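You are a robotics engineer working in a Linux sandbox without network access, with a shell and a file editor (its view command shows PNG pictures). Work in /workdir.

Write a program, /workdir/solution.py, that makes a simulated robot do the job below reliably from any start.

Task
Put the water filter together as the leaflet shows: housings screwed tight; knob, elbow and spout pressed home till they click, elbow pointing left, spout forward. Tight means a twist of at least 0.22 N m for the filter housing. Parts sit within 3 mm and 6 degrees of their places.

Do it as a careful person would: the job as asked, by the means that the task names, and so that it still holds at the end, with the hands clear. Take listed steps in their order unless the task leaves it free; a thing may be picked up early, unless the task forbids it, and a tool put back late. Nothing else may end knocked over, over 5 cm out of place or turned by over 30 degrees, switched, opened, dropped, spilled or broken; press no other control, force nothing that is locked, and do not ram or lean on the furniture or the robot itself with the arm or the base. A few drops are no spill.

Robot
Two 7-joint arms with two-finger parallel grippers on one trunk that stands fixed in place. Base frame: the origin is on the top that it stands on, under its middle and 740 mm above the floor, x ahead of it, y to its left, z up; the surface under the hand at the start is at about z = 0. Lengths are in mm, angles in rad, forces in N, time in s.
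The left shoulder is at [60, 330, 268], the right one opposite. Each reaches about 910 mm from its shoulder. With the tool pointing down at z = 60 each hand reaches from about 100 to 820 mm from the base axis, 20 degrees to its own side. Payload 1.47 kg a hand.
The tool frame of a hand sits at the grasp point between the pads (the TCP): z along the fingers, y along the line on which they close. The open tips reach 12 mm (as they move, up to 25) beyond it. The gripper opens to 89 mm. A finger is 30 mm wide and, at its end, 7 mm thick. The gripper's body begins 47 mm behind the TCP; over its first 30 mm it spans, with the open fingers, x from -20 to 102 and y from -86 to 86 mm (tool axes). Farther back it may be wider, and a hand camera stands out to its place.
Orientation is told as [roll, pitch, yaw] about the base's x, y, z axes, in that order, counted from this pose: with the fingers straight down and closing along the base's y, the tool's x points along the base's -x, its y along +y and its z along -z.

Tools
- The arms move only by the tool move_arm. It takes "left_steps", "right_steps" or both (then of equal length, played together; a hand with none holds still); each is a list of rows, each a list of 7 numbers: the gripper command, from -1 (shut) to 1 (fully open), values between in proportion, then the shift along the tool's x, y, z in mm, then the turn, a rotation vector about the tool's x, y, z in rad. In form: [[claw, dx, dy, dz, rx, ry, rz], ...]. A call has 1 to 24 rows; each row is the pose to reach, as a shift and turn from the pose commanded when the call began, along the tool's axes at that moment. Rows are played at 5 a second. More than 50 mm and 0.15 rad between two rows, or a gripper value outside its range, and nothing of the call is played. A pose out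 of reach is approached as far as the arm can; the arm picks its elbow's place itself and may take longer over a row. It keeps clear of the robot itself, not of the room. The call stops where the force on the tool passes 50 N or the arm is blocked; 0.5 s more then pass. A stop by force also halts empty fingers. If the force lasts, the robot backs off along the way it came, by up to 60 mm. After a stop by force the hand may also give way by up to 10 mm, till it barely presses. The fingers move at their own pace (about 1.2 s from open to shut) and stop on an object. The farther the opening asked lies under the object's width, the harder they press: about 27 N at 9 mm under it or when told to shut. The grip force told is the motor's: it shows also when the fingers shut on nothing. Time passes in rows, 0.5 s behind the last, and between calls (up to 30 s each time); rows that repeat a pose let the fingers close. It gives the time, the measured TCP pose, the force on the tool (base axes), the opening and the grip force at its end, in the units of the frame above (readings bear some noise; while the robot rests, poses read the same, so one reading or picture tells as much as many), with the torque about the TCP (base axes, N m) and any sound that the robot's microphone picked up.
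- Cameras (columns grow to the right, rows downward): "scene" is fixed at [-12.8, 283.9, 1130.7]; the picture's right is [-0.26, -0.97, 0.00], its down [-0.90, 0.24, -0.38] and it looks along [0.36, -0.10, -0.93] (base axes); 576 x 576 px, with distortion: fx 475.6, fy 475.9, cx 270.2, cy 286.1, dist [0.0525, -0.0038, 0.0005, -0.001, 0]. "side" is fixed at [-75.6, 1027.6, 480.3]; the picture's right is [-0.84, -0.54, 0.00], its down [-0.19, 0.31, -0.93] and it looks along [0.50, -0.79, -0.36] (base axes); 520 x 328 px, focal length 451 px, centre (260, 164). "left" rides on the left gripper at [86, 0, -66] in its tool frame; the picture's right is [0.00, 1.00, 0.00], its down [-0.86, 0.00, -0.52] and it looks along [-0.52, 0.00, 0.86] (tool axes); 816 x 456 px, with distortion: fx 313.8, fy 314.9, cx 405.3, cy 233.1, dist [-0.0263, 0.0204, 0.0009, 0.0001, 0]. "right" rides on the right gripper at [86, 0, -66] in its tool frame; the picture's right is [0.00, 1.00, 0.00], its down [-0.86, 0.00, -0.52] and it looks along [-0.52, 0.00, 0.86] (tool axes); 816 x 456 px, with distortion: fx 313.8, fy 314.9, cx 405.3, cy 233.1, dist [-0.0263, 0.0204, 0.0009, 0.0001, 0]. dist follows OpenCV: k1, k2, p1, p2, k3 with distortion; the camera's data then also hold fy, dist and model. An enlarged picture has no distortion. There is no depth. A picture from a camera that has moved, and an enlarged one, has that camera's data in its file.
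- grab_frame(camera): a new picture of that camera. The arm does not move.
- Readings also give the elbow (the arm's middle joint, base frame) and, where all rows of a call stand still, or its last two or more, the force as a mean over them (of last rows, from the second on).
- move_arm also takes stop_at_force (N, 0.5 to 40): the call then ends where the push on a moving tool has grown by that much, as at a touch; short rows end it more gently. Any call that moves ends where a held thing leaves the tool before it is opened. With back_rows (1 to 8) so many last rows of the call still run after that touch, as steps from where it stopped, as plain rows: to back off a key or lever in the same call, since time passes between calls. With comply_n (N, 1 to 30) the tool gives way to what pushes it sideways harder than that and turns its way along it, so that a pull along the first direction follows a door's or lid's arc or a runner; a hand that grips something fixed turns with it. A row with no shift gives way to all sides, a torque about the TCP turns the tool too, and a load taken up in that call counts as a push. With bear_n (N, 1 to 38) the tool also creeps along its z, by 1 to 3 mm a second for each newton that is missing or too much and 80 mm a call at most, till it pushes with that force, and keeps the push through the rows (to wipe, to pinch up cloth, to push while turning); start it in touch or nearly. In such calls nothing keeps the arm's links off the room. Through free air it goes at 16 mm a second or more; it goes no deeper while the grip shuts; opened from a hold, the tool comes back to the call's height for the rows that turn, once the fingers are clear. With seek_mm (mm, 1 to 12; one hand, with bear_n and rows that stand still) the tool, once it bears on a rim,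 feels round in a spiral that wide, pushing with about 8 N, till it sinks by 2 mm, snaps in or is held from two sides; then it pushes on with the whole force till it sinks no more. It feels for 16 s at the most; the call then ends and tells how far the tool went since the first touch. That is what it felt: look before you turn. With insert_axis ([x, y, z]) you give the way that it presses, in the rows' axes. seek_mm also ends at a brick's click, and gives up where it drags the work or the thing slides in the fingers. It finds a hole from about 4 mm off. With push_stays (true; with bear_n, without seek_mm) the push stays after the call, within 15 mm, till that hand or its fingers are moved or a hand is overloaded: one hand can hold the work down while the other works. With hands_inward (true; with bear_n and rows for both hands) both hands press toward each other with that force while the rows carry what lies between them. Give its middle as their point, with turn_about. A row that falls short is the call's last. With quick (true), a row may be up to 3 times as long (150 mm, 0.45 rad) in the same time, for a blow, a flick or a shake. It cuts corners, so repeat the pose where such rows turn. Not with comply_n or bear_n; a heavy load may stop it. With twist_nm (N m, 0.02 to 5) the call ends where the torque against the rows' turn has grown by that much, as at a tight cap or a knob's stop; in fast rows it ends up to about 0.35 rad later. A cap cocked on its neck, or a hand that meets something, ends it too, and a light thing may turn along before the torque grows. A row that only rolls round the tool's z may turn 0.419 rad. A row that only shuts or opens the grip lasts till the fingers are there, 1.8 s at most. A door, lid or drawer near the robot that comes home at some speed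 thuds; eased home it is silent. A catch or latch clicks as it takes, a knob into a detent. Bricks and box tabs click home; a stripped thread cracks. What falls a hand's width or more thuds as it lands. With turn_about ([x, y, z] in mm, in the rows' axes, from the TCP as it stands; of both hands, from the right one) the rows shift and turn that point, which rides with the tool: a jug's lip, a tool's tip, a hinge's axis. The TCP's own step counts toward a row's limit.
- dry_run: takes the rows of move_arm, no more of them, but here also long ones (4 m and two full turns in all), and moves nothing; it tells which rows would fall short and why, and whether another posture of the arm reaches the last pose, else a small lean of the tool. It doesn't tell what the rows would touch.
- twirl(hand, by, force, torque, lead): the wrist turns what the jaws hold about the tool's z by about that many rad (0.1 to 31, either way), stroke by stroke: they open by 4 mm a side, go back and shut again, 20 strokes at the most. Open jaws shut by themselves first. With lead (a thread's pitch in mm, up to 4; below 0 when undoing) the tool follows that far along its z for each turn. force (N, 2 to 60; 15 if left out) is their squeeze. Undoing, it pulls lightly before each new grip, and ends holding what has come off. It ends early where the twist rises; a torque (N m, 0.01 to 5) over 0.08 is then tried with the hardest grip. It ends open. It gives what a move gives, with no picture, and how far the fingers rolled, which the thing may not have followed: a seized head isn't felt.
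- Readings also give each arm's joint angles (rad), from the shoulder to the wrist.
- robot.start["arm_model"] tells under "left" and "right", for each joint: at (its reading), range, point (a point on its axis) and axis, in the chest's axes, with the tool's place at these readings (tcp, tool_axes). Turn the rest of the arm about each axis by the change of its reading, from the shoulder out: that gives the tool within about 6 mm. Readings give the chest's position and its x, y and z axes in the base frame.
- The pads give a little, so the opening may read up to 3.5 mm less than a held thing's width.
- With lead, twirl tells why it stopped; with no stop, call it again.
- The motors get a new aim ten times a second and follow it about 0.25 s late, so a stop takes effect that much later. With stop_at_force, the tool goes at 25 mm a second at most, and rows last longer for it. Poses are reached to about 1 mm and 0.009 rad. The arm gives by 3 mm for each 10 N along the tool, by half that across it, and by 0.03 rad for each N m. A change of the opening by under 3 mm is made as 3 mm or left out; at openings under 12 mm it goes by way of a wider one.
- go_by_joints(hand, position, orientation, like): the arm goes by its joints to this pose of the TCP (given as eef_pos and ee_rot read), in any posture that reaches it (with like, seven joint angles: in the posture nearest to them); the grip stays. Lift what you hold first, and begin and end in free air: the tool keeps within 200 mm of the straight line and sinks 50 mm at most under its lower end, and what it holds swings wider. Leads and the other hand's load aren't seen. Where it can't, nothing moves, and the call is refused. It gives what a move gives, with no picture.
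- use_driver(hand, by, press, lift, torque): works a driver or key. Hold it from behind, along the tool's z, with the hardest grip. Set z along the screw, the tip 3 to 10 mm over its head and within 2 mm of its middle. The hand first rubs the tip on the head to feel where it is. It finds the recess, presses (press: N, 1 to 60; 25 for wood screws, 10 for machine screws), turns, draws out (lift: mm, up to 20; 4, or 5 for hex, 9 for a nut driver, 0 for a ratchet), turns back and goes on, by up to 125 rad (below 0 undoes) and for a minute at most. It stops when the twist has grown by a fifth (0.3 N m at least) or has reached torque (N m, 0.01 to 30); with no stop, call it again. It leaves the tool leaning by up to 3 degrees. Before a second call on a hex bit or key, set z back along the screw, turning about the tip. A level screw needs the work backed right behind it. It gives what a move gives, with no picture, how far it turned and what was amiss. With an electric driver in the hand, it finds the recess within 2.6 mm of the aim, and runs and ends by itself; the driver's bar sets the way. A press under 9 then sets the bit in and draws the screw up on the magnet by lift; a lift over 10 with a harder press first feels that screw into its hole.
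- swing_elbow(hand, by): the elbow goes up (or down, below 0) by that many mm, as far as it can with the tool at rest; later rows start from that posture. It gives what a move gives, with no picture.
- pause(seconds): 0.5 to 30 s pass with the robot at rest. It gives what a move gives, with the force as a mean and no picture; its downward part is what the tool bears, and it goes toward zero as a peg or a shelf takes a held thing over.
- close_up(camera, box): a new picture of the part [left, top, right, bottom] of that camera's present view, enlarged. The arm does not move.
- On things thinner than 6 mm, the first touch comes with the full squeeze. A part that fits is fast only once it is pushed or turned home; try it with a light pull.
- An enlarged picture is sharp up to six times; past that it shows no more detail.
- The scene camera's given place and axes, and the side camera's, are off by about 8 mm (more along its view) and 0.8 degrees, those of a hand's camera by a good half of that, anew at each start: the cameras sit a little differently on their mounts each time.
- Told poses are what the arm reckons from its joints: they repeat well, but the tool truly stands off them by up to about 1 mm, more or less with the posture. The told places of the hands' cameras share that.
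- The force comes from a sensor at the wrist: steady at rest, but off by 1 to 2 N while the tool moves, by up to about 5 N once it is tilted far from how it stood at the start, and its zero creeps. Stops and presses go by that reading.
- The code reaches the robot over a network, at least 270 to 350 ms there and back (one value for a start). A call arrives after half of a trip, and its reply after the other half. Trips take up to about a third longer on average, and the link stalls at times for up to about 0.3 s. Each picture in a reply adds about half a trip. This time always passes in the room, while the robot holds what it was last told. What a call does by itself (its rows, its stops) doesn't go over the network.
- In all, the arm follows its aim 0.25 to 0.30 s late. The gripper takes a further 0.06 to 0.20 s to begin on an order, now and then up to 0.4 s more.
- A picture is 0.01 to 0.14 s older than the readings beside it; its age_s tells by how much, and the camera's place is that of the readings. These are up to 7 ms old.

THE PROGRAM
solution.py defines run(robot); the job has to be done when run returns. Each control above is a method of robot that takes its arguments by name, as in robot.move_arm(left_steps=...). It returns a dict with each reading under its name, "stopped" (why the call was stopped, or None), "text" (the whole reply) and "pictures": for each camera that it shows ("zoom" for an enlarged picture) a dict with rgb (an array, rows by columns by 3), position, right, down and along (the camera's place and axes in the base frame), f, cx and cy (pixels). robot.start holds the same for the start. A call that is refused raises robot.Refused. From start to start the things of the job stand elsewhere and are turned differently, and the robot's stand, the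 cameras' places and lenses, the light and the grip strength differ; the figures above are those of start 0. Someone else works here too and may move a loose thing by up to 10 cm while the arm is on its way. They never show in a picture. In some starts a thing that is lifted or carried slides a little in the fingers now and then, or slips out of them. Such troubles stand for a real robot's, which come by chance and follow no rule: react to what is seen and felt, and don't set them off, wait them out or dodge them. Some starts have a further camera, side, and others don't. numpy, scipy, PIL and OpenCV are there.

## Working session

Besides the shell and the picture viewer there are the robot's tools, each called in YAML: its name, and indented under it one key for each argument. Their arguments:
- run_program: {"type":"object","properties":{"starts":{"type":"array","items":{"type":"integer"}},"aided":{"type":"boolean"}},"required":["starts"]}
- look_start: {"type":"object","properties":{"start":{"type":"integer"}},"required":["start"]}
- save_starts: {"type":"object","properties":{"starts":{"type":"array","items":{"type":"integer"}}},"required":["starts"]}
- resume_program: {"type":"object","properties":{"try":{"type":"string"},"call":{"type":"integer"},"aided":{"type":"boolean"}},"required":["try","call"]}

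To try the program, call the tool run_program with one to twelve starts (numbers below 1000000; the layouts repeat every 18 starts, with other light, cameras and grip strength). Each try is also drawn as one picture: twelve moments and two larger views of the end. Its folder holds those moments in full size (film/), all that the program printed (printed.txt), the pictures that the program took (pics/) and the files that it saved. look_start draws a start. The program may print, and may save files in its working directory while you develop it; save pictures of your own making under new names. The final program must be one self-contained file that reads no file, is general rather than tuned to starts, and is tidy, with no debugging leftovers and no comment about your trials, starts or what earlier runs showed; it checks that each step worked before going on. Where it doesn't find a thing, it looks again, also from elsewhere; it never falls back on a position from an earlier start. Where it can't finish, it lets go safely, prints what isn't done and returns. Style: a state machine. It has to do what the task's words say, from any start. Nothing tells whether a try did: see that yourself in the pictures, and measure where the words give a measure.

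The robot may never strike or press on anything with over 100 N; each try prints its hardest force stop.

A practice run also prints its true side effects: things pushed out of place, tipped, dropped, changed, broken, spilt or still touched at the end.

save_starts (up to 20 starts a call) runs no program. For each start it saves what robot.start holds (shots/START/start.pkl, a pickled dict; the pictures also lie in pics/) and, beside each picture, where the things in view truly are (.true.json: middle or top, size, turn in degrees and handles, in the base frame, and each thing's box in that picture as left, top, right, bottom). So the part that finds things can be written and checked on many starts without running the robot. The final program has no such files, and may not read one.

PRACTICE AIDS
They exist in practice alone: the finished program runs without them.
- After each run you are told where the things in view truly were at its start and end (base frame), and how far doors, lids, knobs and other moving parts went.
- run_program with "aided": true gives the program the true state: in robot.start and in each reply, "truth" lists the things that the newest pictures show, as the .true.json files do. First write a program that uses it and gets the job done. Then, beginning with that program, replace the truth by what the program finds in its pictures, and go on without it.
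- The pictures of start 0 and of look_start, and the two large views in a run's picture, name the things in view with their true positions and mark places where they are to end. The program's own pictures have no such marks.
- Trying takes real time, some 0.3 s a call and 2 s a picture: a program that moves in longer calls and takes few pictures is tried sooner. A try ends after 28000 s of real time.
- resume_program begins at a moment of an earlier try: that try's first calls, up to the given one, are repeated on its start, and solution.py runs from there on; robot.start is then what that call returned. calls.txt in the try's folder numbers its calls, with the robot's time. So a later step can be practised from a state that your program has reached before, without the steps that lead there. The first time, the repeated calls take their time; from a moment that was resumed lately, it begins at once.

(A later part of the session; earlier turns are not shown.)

```bash
cd /workdir/dev; cat p1_geom.py p2_outline.py p3_view.py
```

```text
import contextlib
import copy
import enum
import functools
import itertools
import re
from dataclasses import dataclass, field, replace

import cv2
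import numpy as np
from scipy.spatial.transform import Rotation
from scipy.stats import qmc

# --------------------------------------------------------------------------------------
# Frames: 4 x 4 matrices, lengths in mm
# --------------------------------------------------------------------------------------

X, Y, Z = np.eye(3)


def frame(origin=(0, 0, 0), axes=np.eye(3)):
    pose = np.eye(4)
    pose[:3, :3], pose[:3, 3] = axes, origin
    return pose


def turn(axis, angle):
    return frame(axes=Rotation.from_rotvec(np.asarray(axis, float) * angle).as_matrix())


def inverse(pose):
    return frame(-pose[:3, :3].T @ pose[:3, 3], pose[:3, :3].T)


def apply(pose, points):
    return np.asarray(points, float) @ pose[:3, :3].T + pose[:3, 3]


def raised(pose, height):
    return frame(Z * height) @ pose


def backed(tool, way):
    return tool @ frame(-way * Z)


def levelled(pose):
    return frame(pose[:3, 3] * (1, 1, 0)) @ turn(Z, np.arctan2(pose[1, 0], pose[0, 0]))


def all_round(count):
    return np.arange(count) * 2 * np.pi / count


def unit(vectors):
    return vectors / (np.linalg.norm(vectors, axis=-1, keepdims=True) + 1e-12)


def rotvec(pose):
    return Rotation.from_matrix(pose[:3, :3]).as_rotvec()


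def distance(one, other):
    return float(np.linalg.norm(one[:3, 3] - other[:3, 3]))


def angle_between(one, other):
    return float(np.arccos(np.clip(unit(one) @ unit(other), -1, 1)))


def box_corners(low, high):
    return np.array(list(itertools.product(*zip(low, high))), float)


# --------------------------------------------------------------------------------------
# Outlines. A feature maps the eye's place to edge points, their tangents and the
# directions in which its colour ends; a shape is a list of (colour, feature).
# --------------------------------------------------------------------------------------


def round_about(radius):
    angles = np.linspace(0, 2 * np.pi, int(np.clip(2 * radius, 20, 44)), endpoint=False)
    outward = np.c_[np.cos(angles), np.sin(angles), 0 * angles]
    return outward, np.cross(Z, outward)


def circle(centre, radius, facing=1):
    """A round edge on a face that looks up (facing 1) or down (facing -1)."""
    outward, tangent = round_about(radius)

    def feature(eye):
        count = len(outward) if (eye[2] - centre[2]) * facing > 0 else 0
        return centre + radius * outward[:count], tangent[:count], outward[:count]
    return feature


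def rims(radius, low, high, side=1, faces=(-1, 1)):
    """The stretches of a cylinder's two rims that bound it (side 1) or its bore (side -1).

    faces names the ends that are bare: -1 the lower one, 1 the upper one.
    """
    outward, tangent = round_about(radius)

    def feature(eye):
        found = []
        for height, facing in ((low, -1), (high, 1)):
            points = radius * outward + height * Z
            wall_seen = side * np.sum(outward * (eye - points), 1) > 0
            bounds = wall_seen != (facing in faces and (eye[2] - height) * facing > 0)
            found.append((points[bounds], tangent[bounds], side * outward[bounds] + facing * Z))
        return tuple(np.concatenate(column) for column in zip(*found))
    return feature


def tube(path, radius):
    """Both flanks of a round rod along the path."""
    path = np.asarray(path, float)
    tangent = unit(np.gradient(path, axis=0))

    def feature(eye):
        sight = eye - path
        sight -= tangent * np.sum(sight * tangent, 1, keepdims=True)
        lean = np.minimum(radius / np.linalg.norm(sight, axis=1, keepdims=True), 1)
        across = np.cross(tangent, unit(sight)) * np.sqrt(1 - lean ** 2)
        outward = np.concatenate([lean * unit(sight) + across, lean * unit(sight) - across])
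        return np.tile(path, (2, 1)) + radius * outward, np.tile(tangent, (2, 1)), outward
    return feature


def spaced(start, end, step=3.0):
    count = max(2, int(np.linalg.norm(np.subtract(end, start)) / step) + 1)
    return np.linspace(start, end, count)


def flanks(radius, low, high):
    return tube(spaced(low * Z, high * Z, max(2.0, (high - low) / 14)), radius)


def line(start, end, outward, step=3.0, seen_from=0):
    """A straight edge, if need be only as seen from outside (seen_from 1) or from inside (-1)."""
    points = spaced(start, end, step)
    tangent, outward = (np.tile(unit(np.array(v, float)), (len(points), 1))
                        for v in (points[1] - points[0], outward))

    def feature(eye):
        count = 0 if seen_from * (eye - points[0]) @ outward[0] < 0 else len(points)
        return points[:count], tangent[:count], outward[:count]
    return feature


def oblong(centre, half_x, half_y, corner, **manner):
    """The four sides of a level rectangle, without its corners."""
    sides = []
    for outward, along, reach, length in ((X, Y, half_x, half_y), (Y, X, half_y, half_x)):
        for sign in (1, -1):
            middle, half = centre + sign * reach * outward, (length - corner) * along
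            sides.append(line(middle - half, middle + half, sign * outward, **manner))
    return sides


def placed(pose, feature):
    back = inverse(pose)

    def moved(eye):
        points, tangent, outward = feature(apply(back, eye))
        return apply(pose, points), tangent @ pose[:3, :3].T, outward @ pose[:3, :3].T
    return moved


def drum(colour, radius, low, high, faces=(-1, 1)):
    return [(colour, rims(radius, low, high, faces=faces)), (colour, flanks(radius, low + 1, high - 1))]


def moved_shape(pose, shape):
    return [(colour, placed(pose, feature)) for colour, feature in shape]


# --------------------------------------------------------------------------------------
# Pictures, and fitting a shape's pose to them
# --------------------------------------------------------------------------------------

# Colour: (how much of it a pixel has, the step in that measure that makes a clear edge)
COLOURS = {
    "blue": (lambda r, g, b: (b - r) / (r + g + b), 0.10),
    "red": (lambda r, g, b: (r - g) / (r + g + b), 0.12),
    "yellow": (lambda r, g, b: (np.minimum(r, g) - b) / (r + g + b), 0.09),
    "green": (lambda r, g, b: (g - np.maximum(r, b)) / (r + g + b), 0.06),
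    "dark": (lambda r, g, b: -np.log(r + g + b), 0.25),
    "plain": (lambda r, g, b: -(np.abs(g - r) + np.abs(g - b)) / (r + g + b), 0.05),
    "any": (lambda r, g, b: np.log(np.dstack([r, g, b])), 0.10),
}


class View:
    """One picture with its camera's pose and the solids that cover parts of it."""

    def __init__(self, picture, pose, covers=()):
        self.rgb = picture["rgb"]
        self.place(pose)
        self.focal = np.array([picture["f"], picture.get("fy", picture["f"])])
        self.centre = np.array([picture["cx"], picture["cy"]])
        self.lens = np.array(picture.get("dist", np.zeros(5)), float)
        self.size = np.array(self.rgb.shape[1::-1])
        self.covers = list(covers)
        self._channels = {}

    def place(self, pose):
        self.pose, self.eye = pose, pose[:3, 3]

    def behind(self, solids):
        """The same view, with what these solids hide left out."""
        view = copy.copy(self)
        view.covers = [*self.covers, Solids(solids)]
        return view

    def channel(self, colour):
        if colour not in self._channels:
            smooth = cv2.GaussianBlur(self.rgb.astype(np.float32), (0, 0), 0.9) + 10
            self._channels[colour] = COLOURS[colour][0](*cv2.split(smooth))
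        return self._channels[colour]

    def project(self, points):
        local = (points - self.eye) @ self.pose[:3, :3]
        depth = np.maximum(local[..., 2], 1e-3)
        x, y = np.clip(local[..., 0] / depth, -3, 3), np.clip(local[..., 1] / depth, -3, 3)
        k1, k2, p1, p2, _ = self.lens
        r2 = x * x + y * y
        gain = 1 + r2 * (k1 + r2 * k2)
        bent = np.stack([x * gain + 2 * p1 * x * y + p2 * (r2 + 2 * x * x),
                         y * gain + 2 * p2 * x * y + p1 * (r2 + 2 * y * y)], -1)
        return bent * self.focal + self.centre

    def shows(self, points, border=3):
        pixels = self.project(points)
        shown = np.all((pixels > border) & (pixels < self.size - 1 - border), -1)
        shown &= (points - self.eye) @ self.pose[:3, 2] > 20
        for cover in self.covers:
            shown[shown] = ~cover.hides(self.eye, points[shown])
        return shown

    def sample(self, colour, pixels):
        pixels = pixels.astype(np.float32)
        return cv2.remap(self.channel(colour), pixels[..., 0], pixels[..., 1], cv2.INTER_LINEAR,
                         borderMode=cv2.BORDER_REPLICATE)

    def contrast(self, colour, inside, outside):
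        """The step from outside to inside, in units of a clear edge."""
        step = (self.sample(colour, inside) - self.sample(colour, outside)) / COLOURS[colour][1]
        return np.abs(step).max(-1) if colour == "any" else step


class Edges:
    """The edge points of one colour that a view should show of a shape at a pose."""

    def __init__(self, view, colour, points, tangent, outward, pivot, axes):
        self.view, self.colour = view, colour
        self.pixels = view.project(points)
        along = unit(view.project(points + 0.1 * tangent) - self.pixels)
        normal = np.c_[along[:, 1], -along[:, 0]]
        across = unit(np.cross(tangent, view.eye - points))
        across *= np.sign(np.sum(across * outward, 1, keepdims=True))
        scale = np.sum(normal * (view.project(points + 0.1 * across) - self.pixels), 1) / 0.1
        self.along, self.normal = along, normal * np.sign(scale)[:, None]
        self.scale = np.abs(scale) + 1e-6
        moves = [np.broadcast_to(axis, points.shape) for axis in axes.T]
        moves += [np.cross(axis, points - pivot) for axis in axes.T]
        self.flow = np.stack([view.project(points + 1e-3 * move) - self.pixels
                              for move in moves], -1) / 1e-3

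    def votes(self, steps, slack):
        """For each trial step of the pose, how many points lie on their edge within slack mm."""
        pixels = self.pixels + np.einsum("pij,sj->spi", self.flow, steps)
        gap = self.normal * np.maximum(slack * self.scale, 1.3)[:, None]
        return np.clip(self.view.contrast(self.colour, pixels - gap, pixels + gap), 0, 1).sum(1)

    def nearest(self, reach):
        """Each point's way in pixels to the best edge within reach mm, and that edge's contrast."""
        span = np.maximum(reach * self.scale, 2.0)[:, None]
        grid = np.linspace(-1, 1, 25)
        pixels = self.pixels[:, None] + self.normal[:, None] * (span * grid)[..., None]
        gap = (self.normal * np.maximum(span / 10, 1.2))[:, None]
        contrast = sum(self.view.contrast(self.colour, pixels + aside - gap, pixels + aside + gap)
                       for aside in self.along[:, None] * np.array([-1.5, 0, 1.5])[:, None, None, None]) / 3
        before, here, after = contrast[:, :-2], contrast[:, 1:-1], contrast[:, 2:]
        merit = np.sqrt(np.clip(here, 0, 4)) * (1 - 0.6 * grid[1:-1] ** 2)
        merit[(here < before) | (here < after)] = 0
        rows, best = np.arange(len(here)), merit.argmax(1)
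        before, here, after = before[rows, best], here[rows, best], after[rows, best]
        between = np.clip((after - before) / (2 * (2 * here - before - after) + 1e-9), -0.5, 0.5)
        offset = (grid[best + 1] + between * (grid[1] - grid[0])) * span[:, 0]
        return offset, np.where(merit[rows, best] > 0, here, 0)


def edges_of(shape, pose, views, axes):
    found = []
    for view in views:
        eye, by_colour = apply(inverse(pose), view.eye), {}
        for colour, feature in shape:
            by_colour.setdefault(colour, []).append(feature(eye))
        for colour, pieces in by_colour.items():
            points, tangent, outward = (np.concatenate(column) @ pose[:3, :3].T
                                        for column in zip(*pieces))
            points += pose[:3, 3]
            shown = view.shows(points)
            if shown.any():
                found.append(Edges(view, colour, points[shown], tangent[shown], outward[shown],
                                   pose[:3, 3], axes))
    return found


@dataclass
class Fit:
    pose: np.ndarray
    support: float = 0.0        # the share of the expected edge points that were found
    count: int = 0              # how many were found
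    doubt: np.ndarray = field(default_factory=lambda: np.full(6, np.inf))

    @property
    def merit(self):
        """The support, discounted where little of the shape was in view."""
        return self.support * self.count / (self.count + 15)


def likeness(shape, pose, views, slack):
    """A quick measure, from 0 to 1, of how well the views show a shape within slack mm of a pose."""
    edges = edges_of(shape, pose, views, np.eye(3))
    return sum(e.votes(np.zeros((1, 6)), slack)[0] for e in edges) / (15 + sum(len(e.pixels) for e in edges))


TRIAL_STEPS = np.r_[np.zeros((1, 6)), 2 * qmc.Sobol(6, seed=1).random(1024) - 1]


def fit(shape, start, spread, views, axes=np.eye(3), grain=0.3):
    """Fit a pose that may lie off start by spread (three shifts, three turns, along axes).

    grain is how closely, in mm, the views can be expected to agree with the shape.
    """
    spread, total = np.maximum(spread, 1e-5), np.zeros(6)

    def pose():
        axes_now = Rotation.from_rotvec(axes @ total[3:]).as_matrix() @ start[:3, :3]
        return frame(start[:3, 3] + axes @ total[:3], axes_now)

    span = spread.astype(float)
    for _ in range(4):
        edges = edges_of(shape, pose(), views, axes)
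        if not edges:
            return Fit(start)
        sweep = np.concatenate([np.abs(np.einsum("pi,pij->pj", e.normal, e.flow)) / e.scale[:, None]
                                for e in edges]).mean(0) * span
        slack = max(0.25 * np.linalg.norm(sweep), grain)
        steps = TRIAL_STEPS * span
        votes = sum(e.votes(steps, slack) for e in edges)
        total += steps[np.argmax(votes * (1 - 0.03 * np.sum(((total + steps) / spread) ** 2, 1)))]
        span *= 0.45
        if slack <= 1.5 * grain:
            break

    for reach in np.maximum(np.array([2.5, 1.6, 1.0, 0.0, 0.0]) * slack, 3 * grain):
        edges = edges_of(shape, pose(), views, axes)
        if not edges:
            return Fit(start)
        offset, contrast = (np.concatenate(column) for column in zip(*(e.nearest(reach) for e in edges)))
        slope = np.concatenate([np.einsum("pi,pij->pj", e.normal, e.flow) for e in edges])
        noise = np.maximum(np.concatenate([e.scale for e in edges]) * reach / 3, 0.7)
        step = np.zeros(6)
        for _ in range(4):
            miss = (offset - slope @ step) / noise
            weight = np.clip(2 * contrast - 0.5, 0, 1) / (noise * (1 + miss ** 2)) ** 2
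            stiffness = slope.T @ (weight[:, None] * slope) / 4 + np.diag(4 / spread ** 2)
            step = np.linalg.solve(stiffness, slope.T @ (weight * offset) / 4 - 4 * total / spread ** 2)
        total += step
    found = (np.abs(miss) < 1.5) & (contrast > 0.5)
    return Fit(pose(), found.mean(), int(found.sum()), np.sqrt(np.diag(np.linalg.inv(stiffness))))


class Plan:
    """The table as seen from above, pieced together from several views."""

    CELL = 3.0

    def __init__(self, views, low, high):
        self.views, self.layers, self.sights = views, {}, {}
        ticks = [np.arange(start, end, 3 * self.CELL) for start, end in zip(low, high)]
        self.coarse = np.stack(np.meshgrid(*ticks, indexing="ij"), -1)
        self.grid = self.refined(self.coarse)

    @staticmethod
    def refined(values):
        return cv2.resize(values.astype(np.float32), None, fx=3, fy=3)

    def sight(self, view, height):
        """The coarse cells' pixels in a view, and the weight that the view has for them."""
        if (view, height) not in self.sights:
            points = np.dstack([self.coarse, np.full(self.coarse.shape[:2], height)])
            weight = view.shows(points.reshape(-1, 3)).reshape(points.shape[:2]) * unit(view.eye - points)[..., 2] ** 4
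            self.sights[view, height] = view.project(points), weight
        return self.sights[view, height]

    def layer(self, colour, height):
        """How much of the colour there is at this height, in units of a clear edge; nan where unseen."""
        if (colour, height) not in self.layers:
            total = weights = 0
            for view in self.views:
                pixels, weight = map(self.refined, self.sight(view, height))
                total += np.atleast_3d(view.sample(colour, pixels))[..., 0] * weight
                weights += weight
            self.layers[colour, height] = total / np.where(weights > 0.01, weights, np.nan) / COLOURS[colour][1]
        return self.layers[colour, height]

    def extent(self, colour):
        """The corners of the box round the wide stretches that have this colour."""
        amount = self.layer(colour, 0)
        mask = cv2.medianBlur((amount > 0.6 * np.nanpercentile(amount, 90)).astype(np.uint8), 5)
        rows, columns = (np.flatnonzero(mask.sum(axis) * self.CELL > 100) for axis in (1, 0))
        return self.grid[rows[0], columns[0]], self.grid[rows[-1], columns[-1]]

    def matches(self, shape, rest, yaws):
        """Poses, each the rest turned by a yaw and shifted, where the shape's outline shows; the best first."""
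        outline = []
        for colour, feature in shape:
            outline += [((colour, 10 * round(point[2] / 10)), point[:2], unit(way[:2]))
                        for point, tangent, way in zip(*placed(rest, feature)(5000 * Z + 1))
                        if np.hypot(*way[:2]) > 0.5 and abs(tangent[2]) < 0.9]
        outline = outline[::1 + len(outline) // 110]
        margin = int(max(np.hypot(*point) for _, point, _ in outline) / self.CELL) + 3
        layers = {key: np.pad(self.layer(*key), margin, mode="edge") for key in {key for key, _, _ in outline}}
        rows, columns = self.grid.shape[:2]
        scores = np.zeros((len(yaws), rows, columns), np.float32)
        for score, yaw in zip(scores, yaws):
            for key, point, (x, y) in outline:
                cross = (point + 3.5 * np.array([(-x, -y), (x, y), (-y, x), (y, -x)])) @ turn(Z, yaw)[:2, :2].T
                inside, outside, before, after = (layers[key][i:i + rows, j:j + columns]
                                                  for i, j in margin + np.rint(cross / self.CELL).astype(int))
                step = np.abs(inside - outside) if key[0] == "any" else inside - outside
                score += np.minimum(np.fmax(step - np.abs(before - after), 0), 1)
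        best = scores.max(0) / len(outline)
        peaks = np.argwhere(best == cv2.dilate(best, np.ones((9, 9))))
        for i, j in peaks[np.argsort(-best[tuple(peaks.T)])]:
            yield frame((*self.grid[i, j], 0)) @ turn(Z, yaws[scores[:, i, j].argmax()]) @ rest
```

```bash
cd /workdir/dev; cat p4_solids.py p5_hand.py p6_things.py p7_room.py
```

```text
# --------------------------------------------------------------------------------------
# Solids: boxes and cylinders that take up room and hide what lies behind them
# --------------------------------------------------------------------------------------


@dataclass
class Solid:
    pose: np.ndarray
    half: np.ndarray
    is_round: bool = False
    is_floor: bool = False      # a well-known surface that the fingers may come close to


def block(low, high, **manner):
    return Solid(frame(np.add(low, high) / 2), np.abs(np.subtract(high, low)) / 2, **manner)


def rod(radius, start, end):
    along = np.subtract(end, start)
    axes = Rotation.align_vectors([along], [Z])[0].as_matrix()
    half = np.array([radius, radius, np.linalg.norm(along) / 2])
    return Solid(frame(np.add(start, end) / 2, axes), half, is_round=True)


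def post(radius, low, high, x=0.0, y=0.0):
    return block((x - radius, y - radius, low), (x + radius, y + radius, high), is_round=True)


def moved(pose, solids):
    return [replace(solid, pose=pose @ solid.pose) for solid in solids]


def off_axis(solids, pose):
    """The solids that don't stand right under or over a pose."""
    return [solid for solid in solids if np.linalg.norm((solid.pose - pose)[:2, 3]) > 3]


def skin(solids, step=12.0):
    """Points all over the solids' surfaces."""
    found = []
    for solid in solids:
        ticks = [np.linspace(-1, 1, int(np.ceil(2 * half / step)) + 1) for half in solid.half]
        grid = np.stack(np.meshgrid(*ticks), -1).reshape(-1, 3)
        grid = grid[np.abs(grid).max(1) == 1]
        if solid.is_round:
            grid[:, :2] = unit(grid[:, :2]) * np.abs(grid[:, :2]).max(1, keepdims=True)
        found.append(apply(solid.pose, grid * solid.half))
    return np.concatenate(found)


class Solids:
    FLOOR_GAIN = 8.0            # a gap to a floor counts this many times

    def __init__(self, solids):
        self.back = np.array([inverse(solid.pose) for solid in solids])
        self.middle = np.array([solid.pose[:3, 3] for solid in solids])
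        self.half = np.array([solid.half for solid in solids])[:, None]
        self.size = np.linalg.norm(self.half[:, 0], axis=1)
        self.is_round = np.array([solid.is_round for solid in solids])[:, None]
        self.gain = np.array([self.FLOOR_GAIN if solid.is_floor else 1.0 for solid in solids])[:, None]

    def _local(self, points, which=slice(None)):
        back = self.back[which]
        return np.atleast_2d(points) @ back[:, :3, :3].transpose(0, 2, 1) + back[:, None, :3, 3]

    def _gaps(self, points, which=slice(None)):
        local = np.abs(self._local(points, which))
        radial = np.hypot(local[..., :1], local[..., 1:2])
        across = np.where(self.is_round[which, None], radial * (1, 0), local[..., :2])
        out = np.concatenate([across, local[..., 2:]], -1) - self.half[which]
        return np.linalg.norm(np.maximum(out, 0), axis=-1) + np.minimum(out.max(-1), 0)

    def gap(self, points, radii=0.0, enough=40.0):
        """The least distance from balls round the points to any solid, up to enough."""
        middle = points.mean(0)
        size = np.max(np.linalg.norm(points - middle, axis=1) + radii)
        near = self._gaps(middle)[:, 0] < size + enough
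        return float(np.min((self._gaps(points, near) - radii) * self.gain[near], initial=enough))

    def hides(self, eye, points):
        """Which of the points have a solid between them and the eye."""
        rays = points + 2.5 * unit(eye - points) - eye
        to_middle = self.middle - eye
        reach = np.sqrt(np.maximum(np.sum(to_middle ** 2, 1) - self.size ** 2, 0))
        ray_index, index = np.nonzero((unit(rays) @ to_middle.T > reach) | (reach == 0))
        start, half = self._local(eye)[index, 0].T, self.half[index, 0].T
        ray = np.einsum("nij,nj->in", self.back[index, :3, :3], rays[ray_index]) + 1e-9
        one, other = (-half - start) / ray, (half - start) / ray
        enter, leave = np.minimum(one, other).max(0), np.maximum(one, other).min(0)
        a, b = ray[0] ** 2 + ray[1] ** 2, ray[0] * start[0] + ray[1] * start[1]
        root = np.sqrt(np.maximum(b * b - a * (start[0] ** 2 + start[1] ** 2 - half[0] ** 2), 0))
        enter = np.where(self.is_round[index, 0], np.maximum(enter, (-b - root) / a), enter)
        leave = np.where(self.is_round[index, 0], np.minimum(leave, (-b + root) / a), leave)
        return np.bincount(ray_index[np.maximum(enter, 0) < np.minimum(leave, 1)], minlength=len(points)) > 0

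# --------------------------------------------------------------------------------------
# The hand, in the tool's frame
# --------------------------------------------------------------------------------------

FULL_OPENING = 89.0
DOWN = frame(axes=np.diag([-1.0, 1.0, -1.0]))
CAMERA_MOUNT = frame((86.5, 0, -66.8), Rotation.from_matrix(
    [[0, -0.8562, -0.5167], [1, 0, 0], [0, -0.5167, 0.8562]]).as_matrix())
CAMERA_SLANT = np.arcsin(0.5167)


def tip_reach(opening):
    """How far the fingertips stand beyond the TCP: the fingers swing on links of 55 mm."""
    return np.sqrt(55 ** 2 - (opening / 2 - 8.9) ** 2) - 30


def finger_solids(opening):
    inner, tip = opening / 2, tip_reach(opening)
    steps = ((0, 7, tip - 12, tip), (0, 14, tip - 38, tip - 12), (3, 25, tip - 50, tip - 38),
             (3, 33, tip - 62, tip - 50), (3, max(42, 53 - inner), -100, tip - 62))
    return [block((-16, side * (inner + near), back), (16, side * (inner + far), front))
            for side in (1, -1) for near, far, back, front in steps]


HAND_BODY = [
    block((-23, -52, -77), (23, 52, -47)), block((-38, -52, -150), (38, 52, -77)),
    post(42, -260, -150), block((-58, -16, -120), (-34, 16, -82)), block((-12, -56, -174), (12, -38, -153)),
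    block((73, -13, -99), (110, 13, -67)), rod(13, (36, 0, -122), (82, 0, -90)),
]


@functools.lru_cache(None)
def hand_skin(opening):
    return np.r_[skin(finger_solids(opening), 11), skin(HAND_BODY, 22)]


def finger_outline(opening):
    """The edges of the wide open fingers against the room, as the hand's camera sees them."""
    tip = tip_reach(opening)
    edges = (((-14.85, 0, -35), (-14.85, 0, -10), -X), ((-9, 0, -1.25), (8, 0, -1.25), Z),
             ((16, 6.8, -19), (16, 6.8, -8), Y), ((8, 13.7, -37), (8, 13.7, -18), Y),
             ((14, 2.6, -0.5), (14, 5.6, -0.5), Z))
    shift = np.array([0, opening / 2, tip])
    return [("dark", line((start + shift) * mirror, (end + shift) * mirror, outward * mirror, step=0.6))
            for mirror in ((1, 1, 1), (1, -1, 1)) for start, end, outward in edges]


def fit_mount(views, opening):
    """Where the camera really sits on the hand, from how it sees the open fingers."""
    for view in views:
        view.place(CAMERA_MOUNT)
        view.covers.clear()
    outline = moved_shape(inverse(CAMERA_MOUNT), finger_outline(opening))
    found = fit(outline, CAMERA_MOUNT, [10, 10, 10, 0.02, 0.02, 0.02], views, grain=0.08)
    return replace(found, pose=CAMERA_MOUNT @ inverse(found.pose) @ CAMERA_MOUNT)


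# --------------------------------------------------------------------------------------
# The things of the job. A part's frame has z up as it sits on the base, and x the way it points.
# --------------------------------------------------------------------------------------


@dataclass(eq=False)
class Kind:
    name: str
    shape: list
    solids: list
    rests: list = field(default_factory=lambda: [frame()])      # how it can lie on a level floor
    is_round: bool = False
    yaws: np.ndarray = field(default_factory=lambda: all_round(36))     # the turns under which it is looked for
    marks: np.ndarray = field(default_factory=lambda: np.zeros((0, 3)))     # what is to be in view when it takes a part

    def skin(self):
        return skin(self.solids, 8)

    def middle(self):
        return (self.skin.min(0) + self.skin.max(0)) / 2


@dataclass(eq=False)
class Thing:
    kind: Kind
    pose: np.ndarray
    is_sure: bool = True        # whether it is known which way up it lies

    @property
    def solids(self):
        return moved(self.pose, self.kind.solids)

    @property
    def skin(self):
        return apply(self.pose, self.kind.skin)

    @property
    def middle(self):
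        return apply(self.pose, self.kind.middle)


def on_side(radius, length):
    return frame((-length / 2, 0, radius)) @ turn(Y, np.pi / 2)


def cartridge(name, colour):
    shape = drum(colour, 19, 0, 8, faces=(-1,)) + drum(colour, 19, 78, 86, faces=(1,))
    shape += [("any", flanks(18, 12, 74)), ("dark", circle(86 * Z, 6.3)), ("dark", circle(0 * Z, 6.3, -1))]
    return Kind(name, shape, [post(19, 0, 86)], [frame(), on_side(19, 86)], is_round=True)


def flat_rests(radius, middle):
    return [frame(radius * Z) @ turn(X, side * np.pi / 2) @ frame(-np.array(middle)) for side in (1, -1)]


PORTS = {"sediment": (-85, 14), "carbon": (0, 14), "mineral": (85, 14)}
PORT_COLOURS = {"sediment": "yellow", "carbon": "dark", "mineral": "green"}
INLET, OUTLET, STEM = (-147, 14), (147, 14), (42.5, -47)

KNOB = Kind("knob", drum("blue", 12.5, 0, 15.5), [post(12.5, 0, 18)],
            [frame(), on_side(12.5, 18)], is_round=True)
SEAL = Kind("seal", [("red", rims(29, 0, 5)), ("red", rims(23.5, 0, 5, side=-1))],
            [post(29, 0, 5)], [frame(4 * Z)], is_round=True)
CARTRIDGES = {name: cartridge(f"{name} cartridge", colour) for name, colour in PORT_COLOURS.items()}
HOUSING = Kind("housing",
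               drum("blue", 28, 0, 20.5, faces=(-1,)) + drum("blue", 28, 97.75, 103, faces=(1,))
               + [("any", flanks(28, 24, 93))],
               [post(28, 0, 105)], [frame(), on_side(28, 105)], is_round=True)

PLUG = [("any", flanks(5, -12, -2))]
ELBOW = Kind("elbow",
             PLUG + [("any", flanks(9, 1, 10)), ("any", rims(9, 0, 27.25)), ("any", circle(30 * Z, 7)),
                     ("any", tube(spaced((11, 0, 20), (21, 0, 20), 1.5), 8))]
             + moved_shape(frame(20 * Z) @ turn(Y, np.pi / 2), drum("blue", 7, 22.5, 26, faces=(1,))),
             [post(5, -14, 0), post(9, 0, 30), rod(8.5, (0, 0, 20), (26, 0, 20))],
             flat_rests(9, (0, 0, 15)))

BEND = np.linspace(np.pi, 0, 25)
SPOUT_PIPE = np.r_[spaced(38 * Z, 111 * Z, 4), np.c_[30 + 30 * np.cos(BEND), 0 * BEND, 115 + 30 * np.sin(BEND)],
                   spaced((60, 0, 111), (60, 0, 102), 4)]
SPOUT = Kind("spout",
             PLUG + [("any", flanks(9, 1, 27)), ("any", rims(9, 0, 28, faces=(-1,))), ("any", tube(SPOUT_PIPE, 5))],
             [post(5, -14, 0), post(9, 0, 35), post(5, 35, 116), post(5, 100, 116, x=60)]
             + [rod(5, start, end) for start, end in zip(SPOUT_PIPE[19:43:6], SPOUT_PIPE[25:44:6])],
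             flat_rests(7, (20, 0, 80)))

PLATE = block((-165, -63, 0), (165, 63, 32), is_floor=True)
BASE = Kind(
    "base",
    [("plain", side) for side in oblong(31 * Z, 164.2, 62.2, 6, step=8, seen_from=-1)]
    + [(PORT_COLOURS[name], side) for name, (x, _) in PORTS.items()
       for side in oblong(np.array([x, -25.3, 32]), 24.6, 5.2, 2, step=2)]
    + [edge for port in PORTS.values() for edge in moved_shape(
        frame((*port, 0)), [("any", circle(46 * Z, 21.1)), ("any", flanks(6, 48, 59))])]
    + [edge for socket in (INLET, OUTLET) for edge in moved_shape(
        frame((*socket, 0)), [("any", rims(11, 32, 47.6)), ("any", circle(47.6 * Z, 5.15))])]
    + moved_shape(frame((*STEM, 0)), [("any", rims(8, 32, 35))]),
    [PLATE, post(8, 32, 46, *STEM), post(11, 32, 48, *INLET), post(11, 32, 48, *OUTLET)]
    + [solid for port in PORTS.values() for solid in (replace(post(22.5, 32, 46, *port), is_floor=True), post(6, 46, 62, *port))],
    yaws=all_round(120), marks=np.array([(x, y, 33) for x in np.linspace(-160, 160, 9) for y in (-60, -25, 60)]))

TRAY = Kind(
    "tray",
    [("plain", side) for side in oblong(0 * Z, 159, 119, 25, step=8, seen_from=1)
     + oblong(12 * Z, 160, 120, 25, step=8, seen_from=-1)],
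    [block((-160, -120, 0), (160, 120, 4), is_floor=True)]
    + [block(np.multiply(low, (sign, sign, 1)), np.multiply(high, (sign, sign, 1))) for sign in (1, -1)
       for low, high in (((156, -120, 0), (160, 120, 12)), ((-160, 116, 0), (160, 120, 12)))],
    yaws=all_round(60) / 2)
HOLDER = Kind("holder", drum("any", 12, -16, 0, faces=(1,)) + [("any", circle(0 * Z, 5.5))], [post(12, -16, 0)])
HOLDERS = {ELBOW: frame((0, -42, 20)) @ turn(Z, -np.pi / 2), SPOUT: frame((100, -44, 20)) @ turn(Z, -np.pi / 2)}

LEAFLET = Kind(
    "leaflet",
    [("plain", line(-200 * Y, 200 * Y, -X, step=10))]
    + [("plain", line((5, side * 210, 10), (46, side * 210, 90), side * Y, step=6)) for side in (1, -1)],
    [*moved(turn(Y, -1.1), [block((0, -212, -60), (300, 212, 3))]), block((60, -212, 0), (160, 212, 110))],
    yaws=np.linspace(-0.5, 0.5, 21))
WALL = Kind("wall", [], [block((-5, -2000, -100), (500, 2000, 1500))])
FLOOR = Kind("floor", [], [])


# --------------------------------------------------------------------------------------
# The room: what stands where
# --------------------------------------------------------------------------------------

TABLE_TOP = block((-300, -2000, -100), (1200, 2000, 0), is_floor=True)
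MAST = [post(62, 0, 170), rod(30, (-20, 0, 100), (-200, 0, 600))]
UNSEEN_ROOM = [block((600, -2000, 0), (900, 2000, 1500)), block((-200, -2000, 0), (900, 2000, 190)),
               block((480, -2000, 0), (900, 2000, 270))]       # kept clear of until the room is seen


class Room:
    def __init__(self, fixtures):
        self.fixtures = [TABLE_TOP, *MAST, *fixtures]
        self.table = None
        self.assembly = BASE
        self.things = []
        self.phantoms = []      # things that a close look did not bear out

    def all(self, kind):
        return [thing for thing in self.things if thing.kind is kind]

    @property
    def base(self):
        return next(iter(self.all(self.assembly)), None)

    def solids(self, without=()):
        if self.table is None:
            return self.fixtures + UNSEEN_ROOM
        return self.fixtures + [solid for thing in self.things if thing not in without for solid in thing.solids]

    def fixed_solids(self):
        return self.solids(without=[thing for thing in self.things if thing.kind not in (WALL, LEAFLET, TRAY)])

    def covers(self, without=()):
        return [solid for solid in self.solids(without) if solid.pose[2, 3] + solid.half[2] > 8]

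    def floor_height(self, point):
        """The height of the table, tray, plate or boss under a point."""
        return max(solid.pose[2, 3] + solid.half[2] for solid in self.solids() if solid.is_floor
                   and np.all(np.abs(apply(inverse(solid.pose), point)[:2]) < solid.half[:2]))

    def is_vacant(self, kind, pose, step=None):
        """Whether a thing could be at this pose; the step's part may be on the fitting that takes it."""
        solids = self.solids()
        if step and kind is step.kind and self.base:
            solids = self.solids(without=[self.base]) + off_axis(self.base.solids, self.base.pose @ step.places[0])
        return Solids(solids).gap(Thing(kind, raised(pose, 3)).middle[None]) > 0

    def free_spots(self, part, arms, count=8):
        """Spots on a level floor, with room all round and within easy reach, the nearest to the part first."""
        others = Solids([replace(solid, is_floor=False) for solid in self.covers(without=[part])])
        low, high = self.table
        spots = [np.array([x, y, 0]) for x in np.arange(200, high[0] - 150, 30)
                 for y in np.arange(low[1] + 90, high[1] - 90, 30)
                 if all(280 < np.linalg.norm((x, y) - arm.linkage.shoulder[:2]) < 620 for arm in arms)]
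        spots = [spot + self.floor_height(spot) * Z for spot in spots
                 if others.gap(spot + np.outer((8, 50, 100), Z), enough=80) > 62]
        spots.sort(key=lambda spot: np.linalg.norm(spot - part.middle))
        chosen = []
        for spot in spots:
            if all(np.linalg.norm(spot - other) > 70 for other in chosen):
                chosen.append(spot)
        return chosen[:count]

    def free_holders(self, part):
        return [holder for holder in self.all(HOLDER)
                if all(distance(thing.pose, holder.pose) > 8 for thing in self.things if thing.kind in HOLDERS)]

    def mistrust(self, thing):
        self.phantoms.append(Thing(thing.kind, thing.pose))

    def credit(self, kind, found):
        """A fit's merit, less what close looks at the same place have said against it."""
        middle = Thing(kind, found.pose).middle
        return found.merit - 0.06 * sum(np.linalg.norm(other.middle - middle) < 15
                                        for other in self.phantoms if other.kind is kind)

    def seeds(self, kind, plan, level, count, step):
        """The likeliest poses for a kind of thing that lies on a floor of about this height."""
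        for rest in kind.rests:
            yaws = [0] if kind.is_round and abs(rest[2, 2]) > 0.9 else kind.yaws
            poses = plan.matches(kind.shape, raised(rest, level), yaws)
            poses = (raised(pose, self.floor_height(pose[:3, 3]) - level) for pose in poses)
            poses = itertools.islice((pose for pose in poses if self.is_vacant(kind, pose, step)), 8 * count)
            yield from sorted(poses, key=lambda pose: -likeness(kind.shape, pose, plan.views, 3.0))[:count]

    def hints(self, kind, step):
        """Poses where a kind of part belongs: in its holder, or on its way into its seat."""
        poses = [tray.pose @ turn(Z, yaw) @ HOLDERS[kind]
                 for tray in self.all(TRAY) for yaw in (0, np.pi) if kind in HOLDERS]
        if kind is step.kind and self.base:
            poses += [raised(self.base.pose @ step.places[0], height) for height in (1, 7, 14)]
        return poses

    def add(self, kind, found):
        """Take a fit for true; a part found in its holder tells where the holders are."""
        is_sure = kind is not KNOB and found.pose[2, 2] > 0.998 and found.merit > 0.45
        self.things.append(Thing(kind, found.pose, is_sure))
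        for tray, yaw in itertools.product(self.all(TRAY), (0, np.pi)):
            rack = tray.pose @ turn(Z, yaw)
            if kind in HOLDERS and distance(rack @ HOLDERS[kind], found.pose) < 10 and not self.all(HOLDER):
                self.things += [Thing(HOLDER, rack @ place) for place in HOLDERS.values()]

    def find(self, kind, wanted, views, former, step):
        """Add so many things of a kind, as far as the views show them."""
        views = [view.behind(self.covers()) for view in views]
        low, high = self.table
        plan = Plan(views, (high[0] - 330, low[1]) if kind is LEAFLET else low - 10, high + 10)
        is_part = kind not in (LEAFLET, self.assembly, TRAY)
        spread = (8, 8, 6, 0.04, 0.04, 0.15) if is_part else (6, 6, 1, 0.003, 0.003, 0.04)
        fits = []
        for seeds, least in (([thing.pose for thing in former if thing.kind is kind] + self.hints(kind, step), 0.48),
                             (self.seeds(kind, plan, 3, wanted + 3, step), 0.44),
                             (self.seeds(kind, plan, 32, 8, step), 0.36)):
            fits += [fit(kind.shape, seed, spread, views, grain=0.9) for seed in seeds]
            for found in sorted(fits, key=lambda found: -self.credit(kind, found)):
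                if self.credit(kind, found) > least and self.is_vacant(kind, found.pose, step):
                    self.add(kind, found)
                    if len(self.all(kind)) == wanted:
                        return

    def find_closely(self, part, views, step):
        """Find out from close views how a part lies; tell whether it is there at all."""
        kind = part.kind
        self.things.remove(part)
        views = [view.behind(self.covers()) for view in views]
        plan = Plan(views, part.middle[:2] - 45, part.middle[:2] + 45)
        seeds = [part.pose, *self.seeds(kind, plan, self.floor_height(part.middle), 2, step)]
        fits = [fit(kind.shape, seed, (6, 6, 6, 0.1, 0.1, 0.15), views, grain=0.4) for seed in seeds]
        found = max(fits, key=lambda found: found.merit)
        if found.merit < 0.35:
            self.mistrust(part)
            return False
        self.things.append(Thing(kind, found.pose))
        return True

    def survey(self, views, parts, step):
        """Find the table, what stands on it, and these kinds of part, each as often as it is listed."""
        if self.table is None:
            plan = Plan([view.behind(self.fixtures[1:]) for view in views], (-150, -950), (900, 950))
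            self.table = plan.extent("green")
        former, self.things = self.things, [Thing(WALL, frame(self.table[1][0] * X)), *self.all(HOLDER)]
        for kind, wanted in ((LEAFLET, 1), (self.assembly, 1), (TRAY, 2)):
            self.find(kind, wanted, views, former, step)
        for kind in (SEAL, HOUSING, CARTRIDGES["sediment"], CARTRIDGES["mineral"], KNOB, CARTRIDGES["carbon"], SPOUT, ELBOW):
            if kind in parts:
                self.find(kind, parts.count(kind), views, former, step)
```

```bash
cd /workdir/dev; cat p8_arm.py p9_plan.py
```

```text
# --------------------------------------------------------------------------------------
# The arms
# --------------------------------------------------------------------------------------


class Setback(Exception):
    """A step did not go as it should."""


class Linkage:
    """An arm's kinematics, for many postures at once."""

    def __init__(self, model, chest):
        self.home = np.array(model["at"])
        self.low, self.high = np.array(model["range"]).T
        self.points = apply(chest, model["point"])
        self.axes = unit(np.array(model["axis"]) @ chest[:3, :3].T)
        self.tool = chest @ frame(model["tcp"], Rotation.from_matrix(np.transpose(model["tool_axes"])).as_matrix())
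        self.shoulder = self.points[0]

    def forward(self, angles):
        """The tool's poses, and each joint's place and axis."""
        angles = np.atleast_2d(angles)
        chain, points, axes = np.tile(np.eye(4), (len(angles), 1, 1)), [], []
        for point, axis, change in zip(self.points, self.axes, (angles - self.home).T):
            points.append(chain[:, :3, :3] @ point + chain[:, :3, 3])
            axes.append(chain[:, :3, :3] @ axis)
            joint = np.tile(np.eye(4), (len(angles), 1, 1))
            joint[:, :3, :3] = Rotation.from_rotvec(change[:, None] * axis).as_matrix()
            joint[:, :3, 3] = point - joint[:, :3, :3] @ point
            chain = chain @ joint
        return chain @ self.tool, np.stack(points, 1), np.stack(axes, 1)

    def solve(self, poses):
        """Elbow-up postures for the poses, and how far each is from a limit (below 0: out of reach).

        The elbow swings aside only as far as it takes to keep the last joint off its stops.
        """
        poses = np.reshape(poses, (-1, 4, 4))
        wrist = poses[:, :3, 3] - 240 * poses[:, :3, 2] - self.shoulder
        angles = np.tile([0.0, 0.0, 0.0, 1.8, 0.0, 1.3, 0.0], (len(poses), 1))
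        angles[:, 0] = np.arctan2(wrist[:, 1], wrist[:, 0]) * self.axes[0, 2]
        misses, slopes = self.misses(angles, poses)
        angles[:, 6] = np.sum(misses[:, 3:] * slopes[:, 6, 3:], 1)
        angles, leeway = self.settle(angles, poses, fixed=2)
        most = self.high[6] - 0.2
        if (cramped := np.abs(angles[:, 6]) > most).any():
            angles[:, 6] = np.clip(angles[:, 6], -most, most)
            angles[cramped], leeway[cramped] = self.settle(angles[cramped], poses[cramped], fixed=6)
        return angles, leeway

    def misses(self, angles, poses):
        """The shift and turn that each posture lacks, and how each joint moves the tool."""
        tool, points, axes = self.forward(angles)
        twist = Rotation.from_matrix(poses[:, :3, :3] @ tool[:, :3, :3].transpose(0, 2, 1)).as_rotvec()
        return (np.c_[(poses[:, :3, 3] - tool[:, :3, 3]) / 300, twist],
                np.concatenate([np.cross(axes, tool[:, None, :3, 3] - points) / 300, axes], 2))

    def settle(self, angles, poses, fixed):
        """Damped least squares, with one joint held."""
        for _ in range(30):
            misses, slopes = self.misses(angles, poses)
            slopes[:, fixed] = 0
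            step = np.linalg.solve(slopes @ slopes.transpose(0, 2, 1) + 1e-3 * np.eye(7),
                                   slopes @ misses[..., None])[..., 0]
            angles = angles + step / np.maximum(np.abs(step).max(1, keepdims=True) / 0.4, 1)
            angles[:, 3] = np.clip(angles[:, 3], 0.05, 3.14)
        angles = (angles + np.pi) % (2 * np.pi) - np.pi
        leeway = np.minimum(angles - self.low, self.high - angles).min(1)
        return angles, np.where(np.linalg.norm(misses, axis=1) < 3e-3, leeway, -1.0)

    def bones(self, angles):
        """The tool's poses, and the shoulder, elbow, wrist and flange of each posture."""
        tool, points, _ = self.forward(angles)
        return tool, points[:, [0, 3, 5, 6]]


class Arm:
    LINK_RADIUS = 62.0
    LEVERS = np.array([550, 550, 350, 450, 250, 300, 110])     # mm of travel for a rad of each joint

    def __init__(self, robot, name, readings):
        self.robot, self.name, self.readings = robot, name, readings
        chest = frame(readings["chest position"], np.transpose(readings["chest axes"]))
        self.linkage = Linkage(readings["arm_model"][name], chest)
        self.side = np.sign(self.linkage.shoulder[1])
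        self.mount = CAMERA_MOUNT
        self.claw = 1.0
        self.aim = self.pose        # the pose that the motors were last told
        self.is_latched = False     # whether a push fit was heard to take, and not to come off since
        self.lens = readings["pictures"][name]

    def read(self, name):
        return np.array(self.readings[f"{self.name}_{name}"], float)

    @property
    def pose(self):
        return frame(self.read("eef_pos"), Rotation.from_euler("xyz", self.read("ee_rot")).as_matrix()) @ DOWN

    @property
    def opening(self):
        return float(self.read("opening"))

    def solids(self, angles=None):
        """The room that the arm takes up."""
        tool, bones = self.linkage.bones(self.read("joint angles") if angles is None else angles)
        links = [rod(self.LINK_RADIUS, start - 40 * unit(end - start), end + 40 * unit(end - start))
                 for start, end in zip(bones[0], bones[0, 1:])]
        return links + moved(tool[0], HAND_BODY + finger_solids(self.opening))

    def gaps(self, angles, obstacles, points):
        """The room left round the arm, and round the points that ride on its tool, in each posture."""
        found = []
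        for tool, (_, elbow, wrist, flange) in zip(*self.linkage.bones(angles)):
            balls = np.r_[np.linspace(elbow, wrist, 7), [flange]]
            radii = self.LINK_RADIUS + np.array([10, 3, 0, 0, 0, 0, 0, -15])
            found.append(min(obstacles.gap(apply(tool, points)), obstacles.gap(balls, radii)))
        return np.array(found)

    def call(self, control, aim=None, **arguments):
        """Run one of the robot's controls; tell why it was stopped, if it was."""
        reply = getattr(self.robot, control)(**arguments)
        self.readings.update(reply)
        self.aim = self.pose if aim is None or reply["stopped"] else aim
        for sound in re.findall(r"snap|click|pop", " ".join(re.findall(r"heard: (.*)", reply["text"]))):
            self.is_latched = sound != "pop"
        return reply["stopped"]

    def play(self, steps, **manner):
        rows = [[self.claw, *map(float, step)] for step in steps]
        aim = None if "bear_n" in manner else self.aim @ frame(rows[-1][1:4]) @ turn(rows[-1][4:], 1)
        return self.call("move_arm", aim, **{f"{self.name}_steps": rows}, **manner)

    def go(self, goal, step=25.0, **manner):
        """Move the tool straight to the goal."""
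        while True:
            change = inverse(self.aim) @ goal
            whole = np.r_[change[:3, 3], rotvec(change)]
            count = 1 + int(max(np.linalg.norm(whole[:3]) / step, np.linalg.norm(whole[3:]) / 0.12))
            stopped = self.play([whole * k / count for k in range(1, min(count, 24) + 1)], **manner)
            if stopped or count <= 24:
                return stopped

    def routes(self, goal, obstacles, points):
        """Rows of postures that lead to the goal posture clear of the obstacles; the roomy and short ones first."""
        start = self.read("joint angles")

        def stops_over(angles):
            tool = self.linkage.forward(angles)[0][0]
            inward = unit((self.linkage.shoulder - tool[:3, 3]) * (1, 1, 0))
            stops, leeway = self.linkage.solve([frame(up * Z + back * inward) @ tool for up, back in
                                                ((70, 0), (70, 90), (140, -70), (200, 0), (200, 130), (260, 260))])
            return [stop for stop in stops[leeway > 0.05] if self.gaps(stop, obstacles, points)[0] > 20]

        @functools.lru_cache(None)
        def margin(one, other):
            """The room left along a leg, but for the stretches where it leaves or nears a tight place."""
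            path = np.linspace(one, other, 3 + int(np.linalg.norm(np.subtract(other, one) * self.LEVERS) / 20))
            gaps = self.gaps(path, obstacles, points)
            ramp = 2.5 * np.arange(len(path)) - 3
            return np.min(gaps[gaps < np.minimum(gaps[0] + ramp, gaps[-1] + ramp[::-1])], initial=np.inf)

        ways = [[tuple(angles) for angles in (start, first, second, goal) if angles is not None]
                for first in [None, *stops_over(start)] for second in [None, *stops_over(goal)]]
        ways.sort(key=lambda way: np.linalg.norm(np.diff(way, axis=0) * self.LEVERS, axis=1).sum() + 50 * len(way))
        for least, way in itertools.product((20, 10), ways):
            if all(margin(one, other) >= least for one, other in zip(way, way[1:])):
                yield [stop for one, other in zip(way, way[1:])
                       for stop in np.linspace(one, other, 2 + int(abs(other[0] - one[0]) / 1.2))[1:]]

    def travel(self, goal, obstacles, points):
        """Go by the joints to a pose of the tool; rise a little whenever there is no way from where it is."""
        angles, leeway = self.linkage.solve(goal)
        if leeway[0] < 0:
            raise Setback(f"the {self.name} arm does not reach there")
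        for attempt in range(4):
            stops = next(itertools.islice(self.routes(angles[0], obstacles, points), attempt // 2, None), None)
            if stops and self.follow(stops, goal):
                return
            if stopped := self.go(raised(self.aim, 40)):
                raise Setback(stopped)
        raise Setback(f"the {self.name} arm has no clear way")

    def follow(self, stops, goal):
        """Go through the postures; tell whether the robot took them all."""
        for stop, pose in zip(stops, [*self.linkage.forward(stops)[0][:-1], goal]):
            orientation = Rotation.from_matrix((pose @ DOWN)[:3, :3]).as_euler("xyz")
            try:
                stopped = self.call("go_by_joints", pose, hand=self.name, position=pose[:3, 3].tolist(),
                                    orientation=orientation.tolist(), like=stop.tolist())
            except self.robot.Refused:
                return False
            if stopped:
                raise Setback(stopped)
        return True

    def set_opening(self, opening):
        self.claw = float(np.clip(2 * opening / FULL_OPENING - 1, -1, 1))
        self.play([np.zeros(6)])

    def look(self, around=None):
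        """A picture at rest: the whole view, or the part of it round some points, enlarged."""
        self.call("pause", seconds=0.5)
        pose, fingers = self.pose @ self.mount, [Solids(moved(self.pose, finger_solids(self.opening)))]
        if around is None:
            return View(self.robot.grab_frame(camera=self.name)["pictures"][self.name], pose, fingers)
        whole = View(self.lens, pose)
        pixels = whole.project(around)
        low, high = pixels.min(0), pixels.max(0)
        size = whole.size * np.clip(np.max((high - low + 16) / whole.size), 1 / 6, 1)
        corner = np.clip((low + high - size) / 2, 0, whole.size - size)
        box = [int(value) for value in (*corner, *(corner + size))]
        return View(self.robot.close_up(camera=self.name, box=box)["pictures"]["zoom"], pose, fingers)



# --------------------------------------------------------------------------------------
# Grips, and choosing where an arm has room for them
# --------------------------------------------------------------------------------------

SPARE = 14.0        # how much wider than a part the fingers open for it
AMPLE = 22.0        # more room than this is worth nothing
STROKE = 1.3        # how far the hand turns a housing at a time


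@dataclass
class Grip:
    point: np.ndarray       # where the fingers pinch, in the part's frame
    tool: np.ndarray        # the tool's pose in the part's frame
    width: float            # the opening while the part is held
    cost: float             # how much more room it must leave than the plainest grip to be chosen

    @property
    def is_straight(self):
        return self.tool[2, 2] < -0.999

    def way_out(self, kind):
        """How far the tool has to back off till the fingertips are clear of the part."""
        points = apply(inverse(self.tool), kind.skin)
        return tip_reach(self.width) - points[np.abs(points[:, 0]) < 25, 2].min() + 12


def grips(point, width, depth, pitches=(0,), shifts=(0,), turns=(0,), cost=0.0):
    """Grips with the fingertips depth beyond the point, pitched either way about the line on which they close.

    A shift above 0 brings the fingertips' lower corner toward the point.
    """
    return [Grip(np.array(point, float),
                 frame(point) @ turn(Z, yaw) @ turn(Y, side * pitch) @ DOWN
                 @ frame((side * shift, 0, depth - tip_reach(width))),
                 width, cost + 10 * pitch + 0.3 * abs(shift))
            for pitch in pitches for shift in shifts for yaw in turns for side in ((1, -1) if pitch or shift else (1,))]


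BOTH_SIDES, CROSSWISE = (0, np.pi), (np.pi / 2, -np.pi / 2)
GRIPS = {
    KNOB: grips((0, 0, 10), 25, 6, shifts=(0, 8)) + grips((0, 0, 10), 25, 3, (0.3, 0.5), (0, 7))
    + grips((0, 0, 8), 25, 0, (0.78,)) + grips((0, 0, 12), 25, 0, (0.78,), cost=4)
    + grips((0, 0, 9), 25, 8, (1.57,), (0, 8, -8)) + grips((0, 0, 6), 25, 0, (2.36,)),
    SEAL: [grip for side in (1, -1) for pitch, shift in ((0.3, 9), (0.55, 12))
           for grip in grips((0, 26 * side, 3), 6.5, 0.5, (pitch,), (shift,))],
    HOUSING: grips((0, 0, 88), 56, 13) + grips((0, 0, 72), 56, 12, (0.3, 0.6, 0.8, 1.0, 1.2))
    + grips((0, 0, 85), 56, 12, (1.45,)) + grips((0, 0, 52), 56, 14, (1.57,))
    + grips((0, 0, 30), 56, 12, (2.0, 2.4)),
    ELBOW: grips((0, 0, 20), 18, 8, turns=BOTH_SIDES) + grips((0, 0, 20), 18, 6, (0.25, 0.5), turns=BOTH_SIDES)
    + grips((8.5, 0, 20), 35, 5, (0.78,), (-9,), CROSSWISE) + grips((8.5, 0, 20), 35, 7, (1.57,), turns=CROSSWISE),
    SPOUT: grips((0, 0, 120), 10, 12, (0, 0.25, 0.5), turns=BOTH_SIDES)
    + grips((0, 0, 20), 18, 5, (0.78,), (-9,), CROSSWISE) + grips((0, 0, 20), 18, 7, (1.57,), turns=CROSSWISE),
    BASE: grips((*PORTS["carbon"], 41), 45, 6, turns=all_round(12)),
    **dict.fromkeys(CARTRIDGES.values(), grips((0, 0, 72), 38, 13)
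                    + grips((0, 0, 62), 38, 6, (0.3, 0.6, 0.8, 1.0, 1.2)) + grips((0, 0, 43), 38, 12, (1.57,))),
}


def spins(kind, pose, count=24):
    """The poses in which a part is the same as in this one; a leaning part's first has its y level."""
    if not kind.is_round:
        return [pose]
    start = np.arctan2(pose[2, 1], pose[2, 0]) if abs(pose[2, 2]) < 0.98 else 0.0
    return [pose @ turn(Z, start + angle) for angle in all_round(count)]


def best_place(arm, kind, grip, places, obstacles, sights, rise, stroke=0.0):
    """The merit and the index of the part's place where the arm has the best room and view with this grip.

    The hand has to come down to it from rise above, and to turn there by stroke.
    """
    tools = np.reshape(places, (-1, 4, 4)) @ grip.tool
    fingers = hand_skin(grip.width + SPARE)[:len(skin(finger_solids(grip.width + SPARE), 11))]
    indices = [index for index, tool in enumerate(tools) if tool[2, 2] < -0.05 and abs(tool[2, 1]) < 0.35
               and obstacles.gap(apply(tool, fingers), enough=2) > 1.5]
    if not indices:
        return -np.inf, None
    way_out, tools = grip.way_out(kind), tools[indices]
    paths = np.array([[tool, backed(tool, way_out), raised(tool, rise / 2), raised(tool, rise),
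                       raised(backed(tool, way_out), 35),
                       *(tool @ turn(Z, share * stroke) for share in (0.33, 0.67, 1) if stroke)] for tool in tools])
    angles, leeway = arm.linkage.solve(paths)
    angles, leeway = angles.reshape(len(paths), -1, 7), leeway.reshape(len(paths), -1).min(1)
    ease = (8 * np.minimum(leeway, 0.5) - 30 * np.abs(tools[:, 2, 1]) - grip.cost
            - np.maximum(0, -arm.side * tools[:, 1, 3]) / 25)
    best = -np.inf, None
    for k in np.argsort(-ease):
        if ease[k] + AMPLE + 7 < best[0]:
            break
        swung = np.abs(angles[k, :, 2]).max() > 0.01
        if leeway[k] > 0.1 and np.ptp(angles[k, :, 6]) < 2 and not (swung and stroke):
            gap = arm.gaps(angles[k], obstacles, hand_skin(grip.width + SPARE)).min()
            seen = View(arm.lens, paths[k, 2] @ arm.mount, [obstacles]).shows(sights(places[indices[k]]), 20).mean()
            merit = ease[k] + min(gap, AMPLE) + 8 * seen - 3 * swung
            if gap > 1.5 and merit > best[0]:
                best = merit, indices[k]
    return best
```

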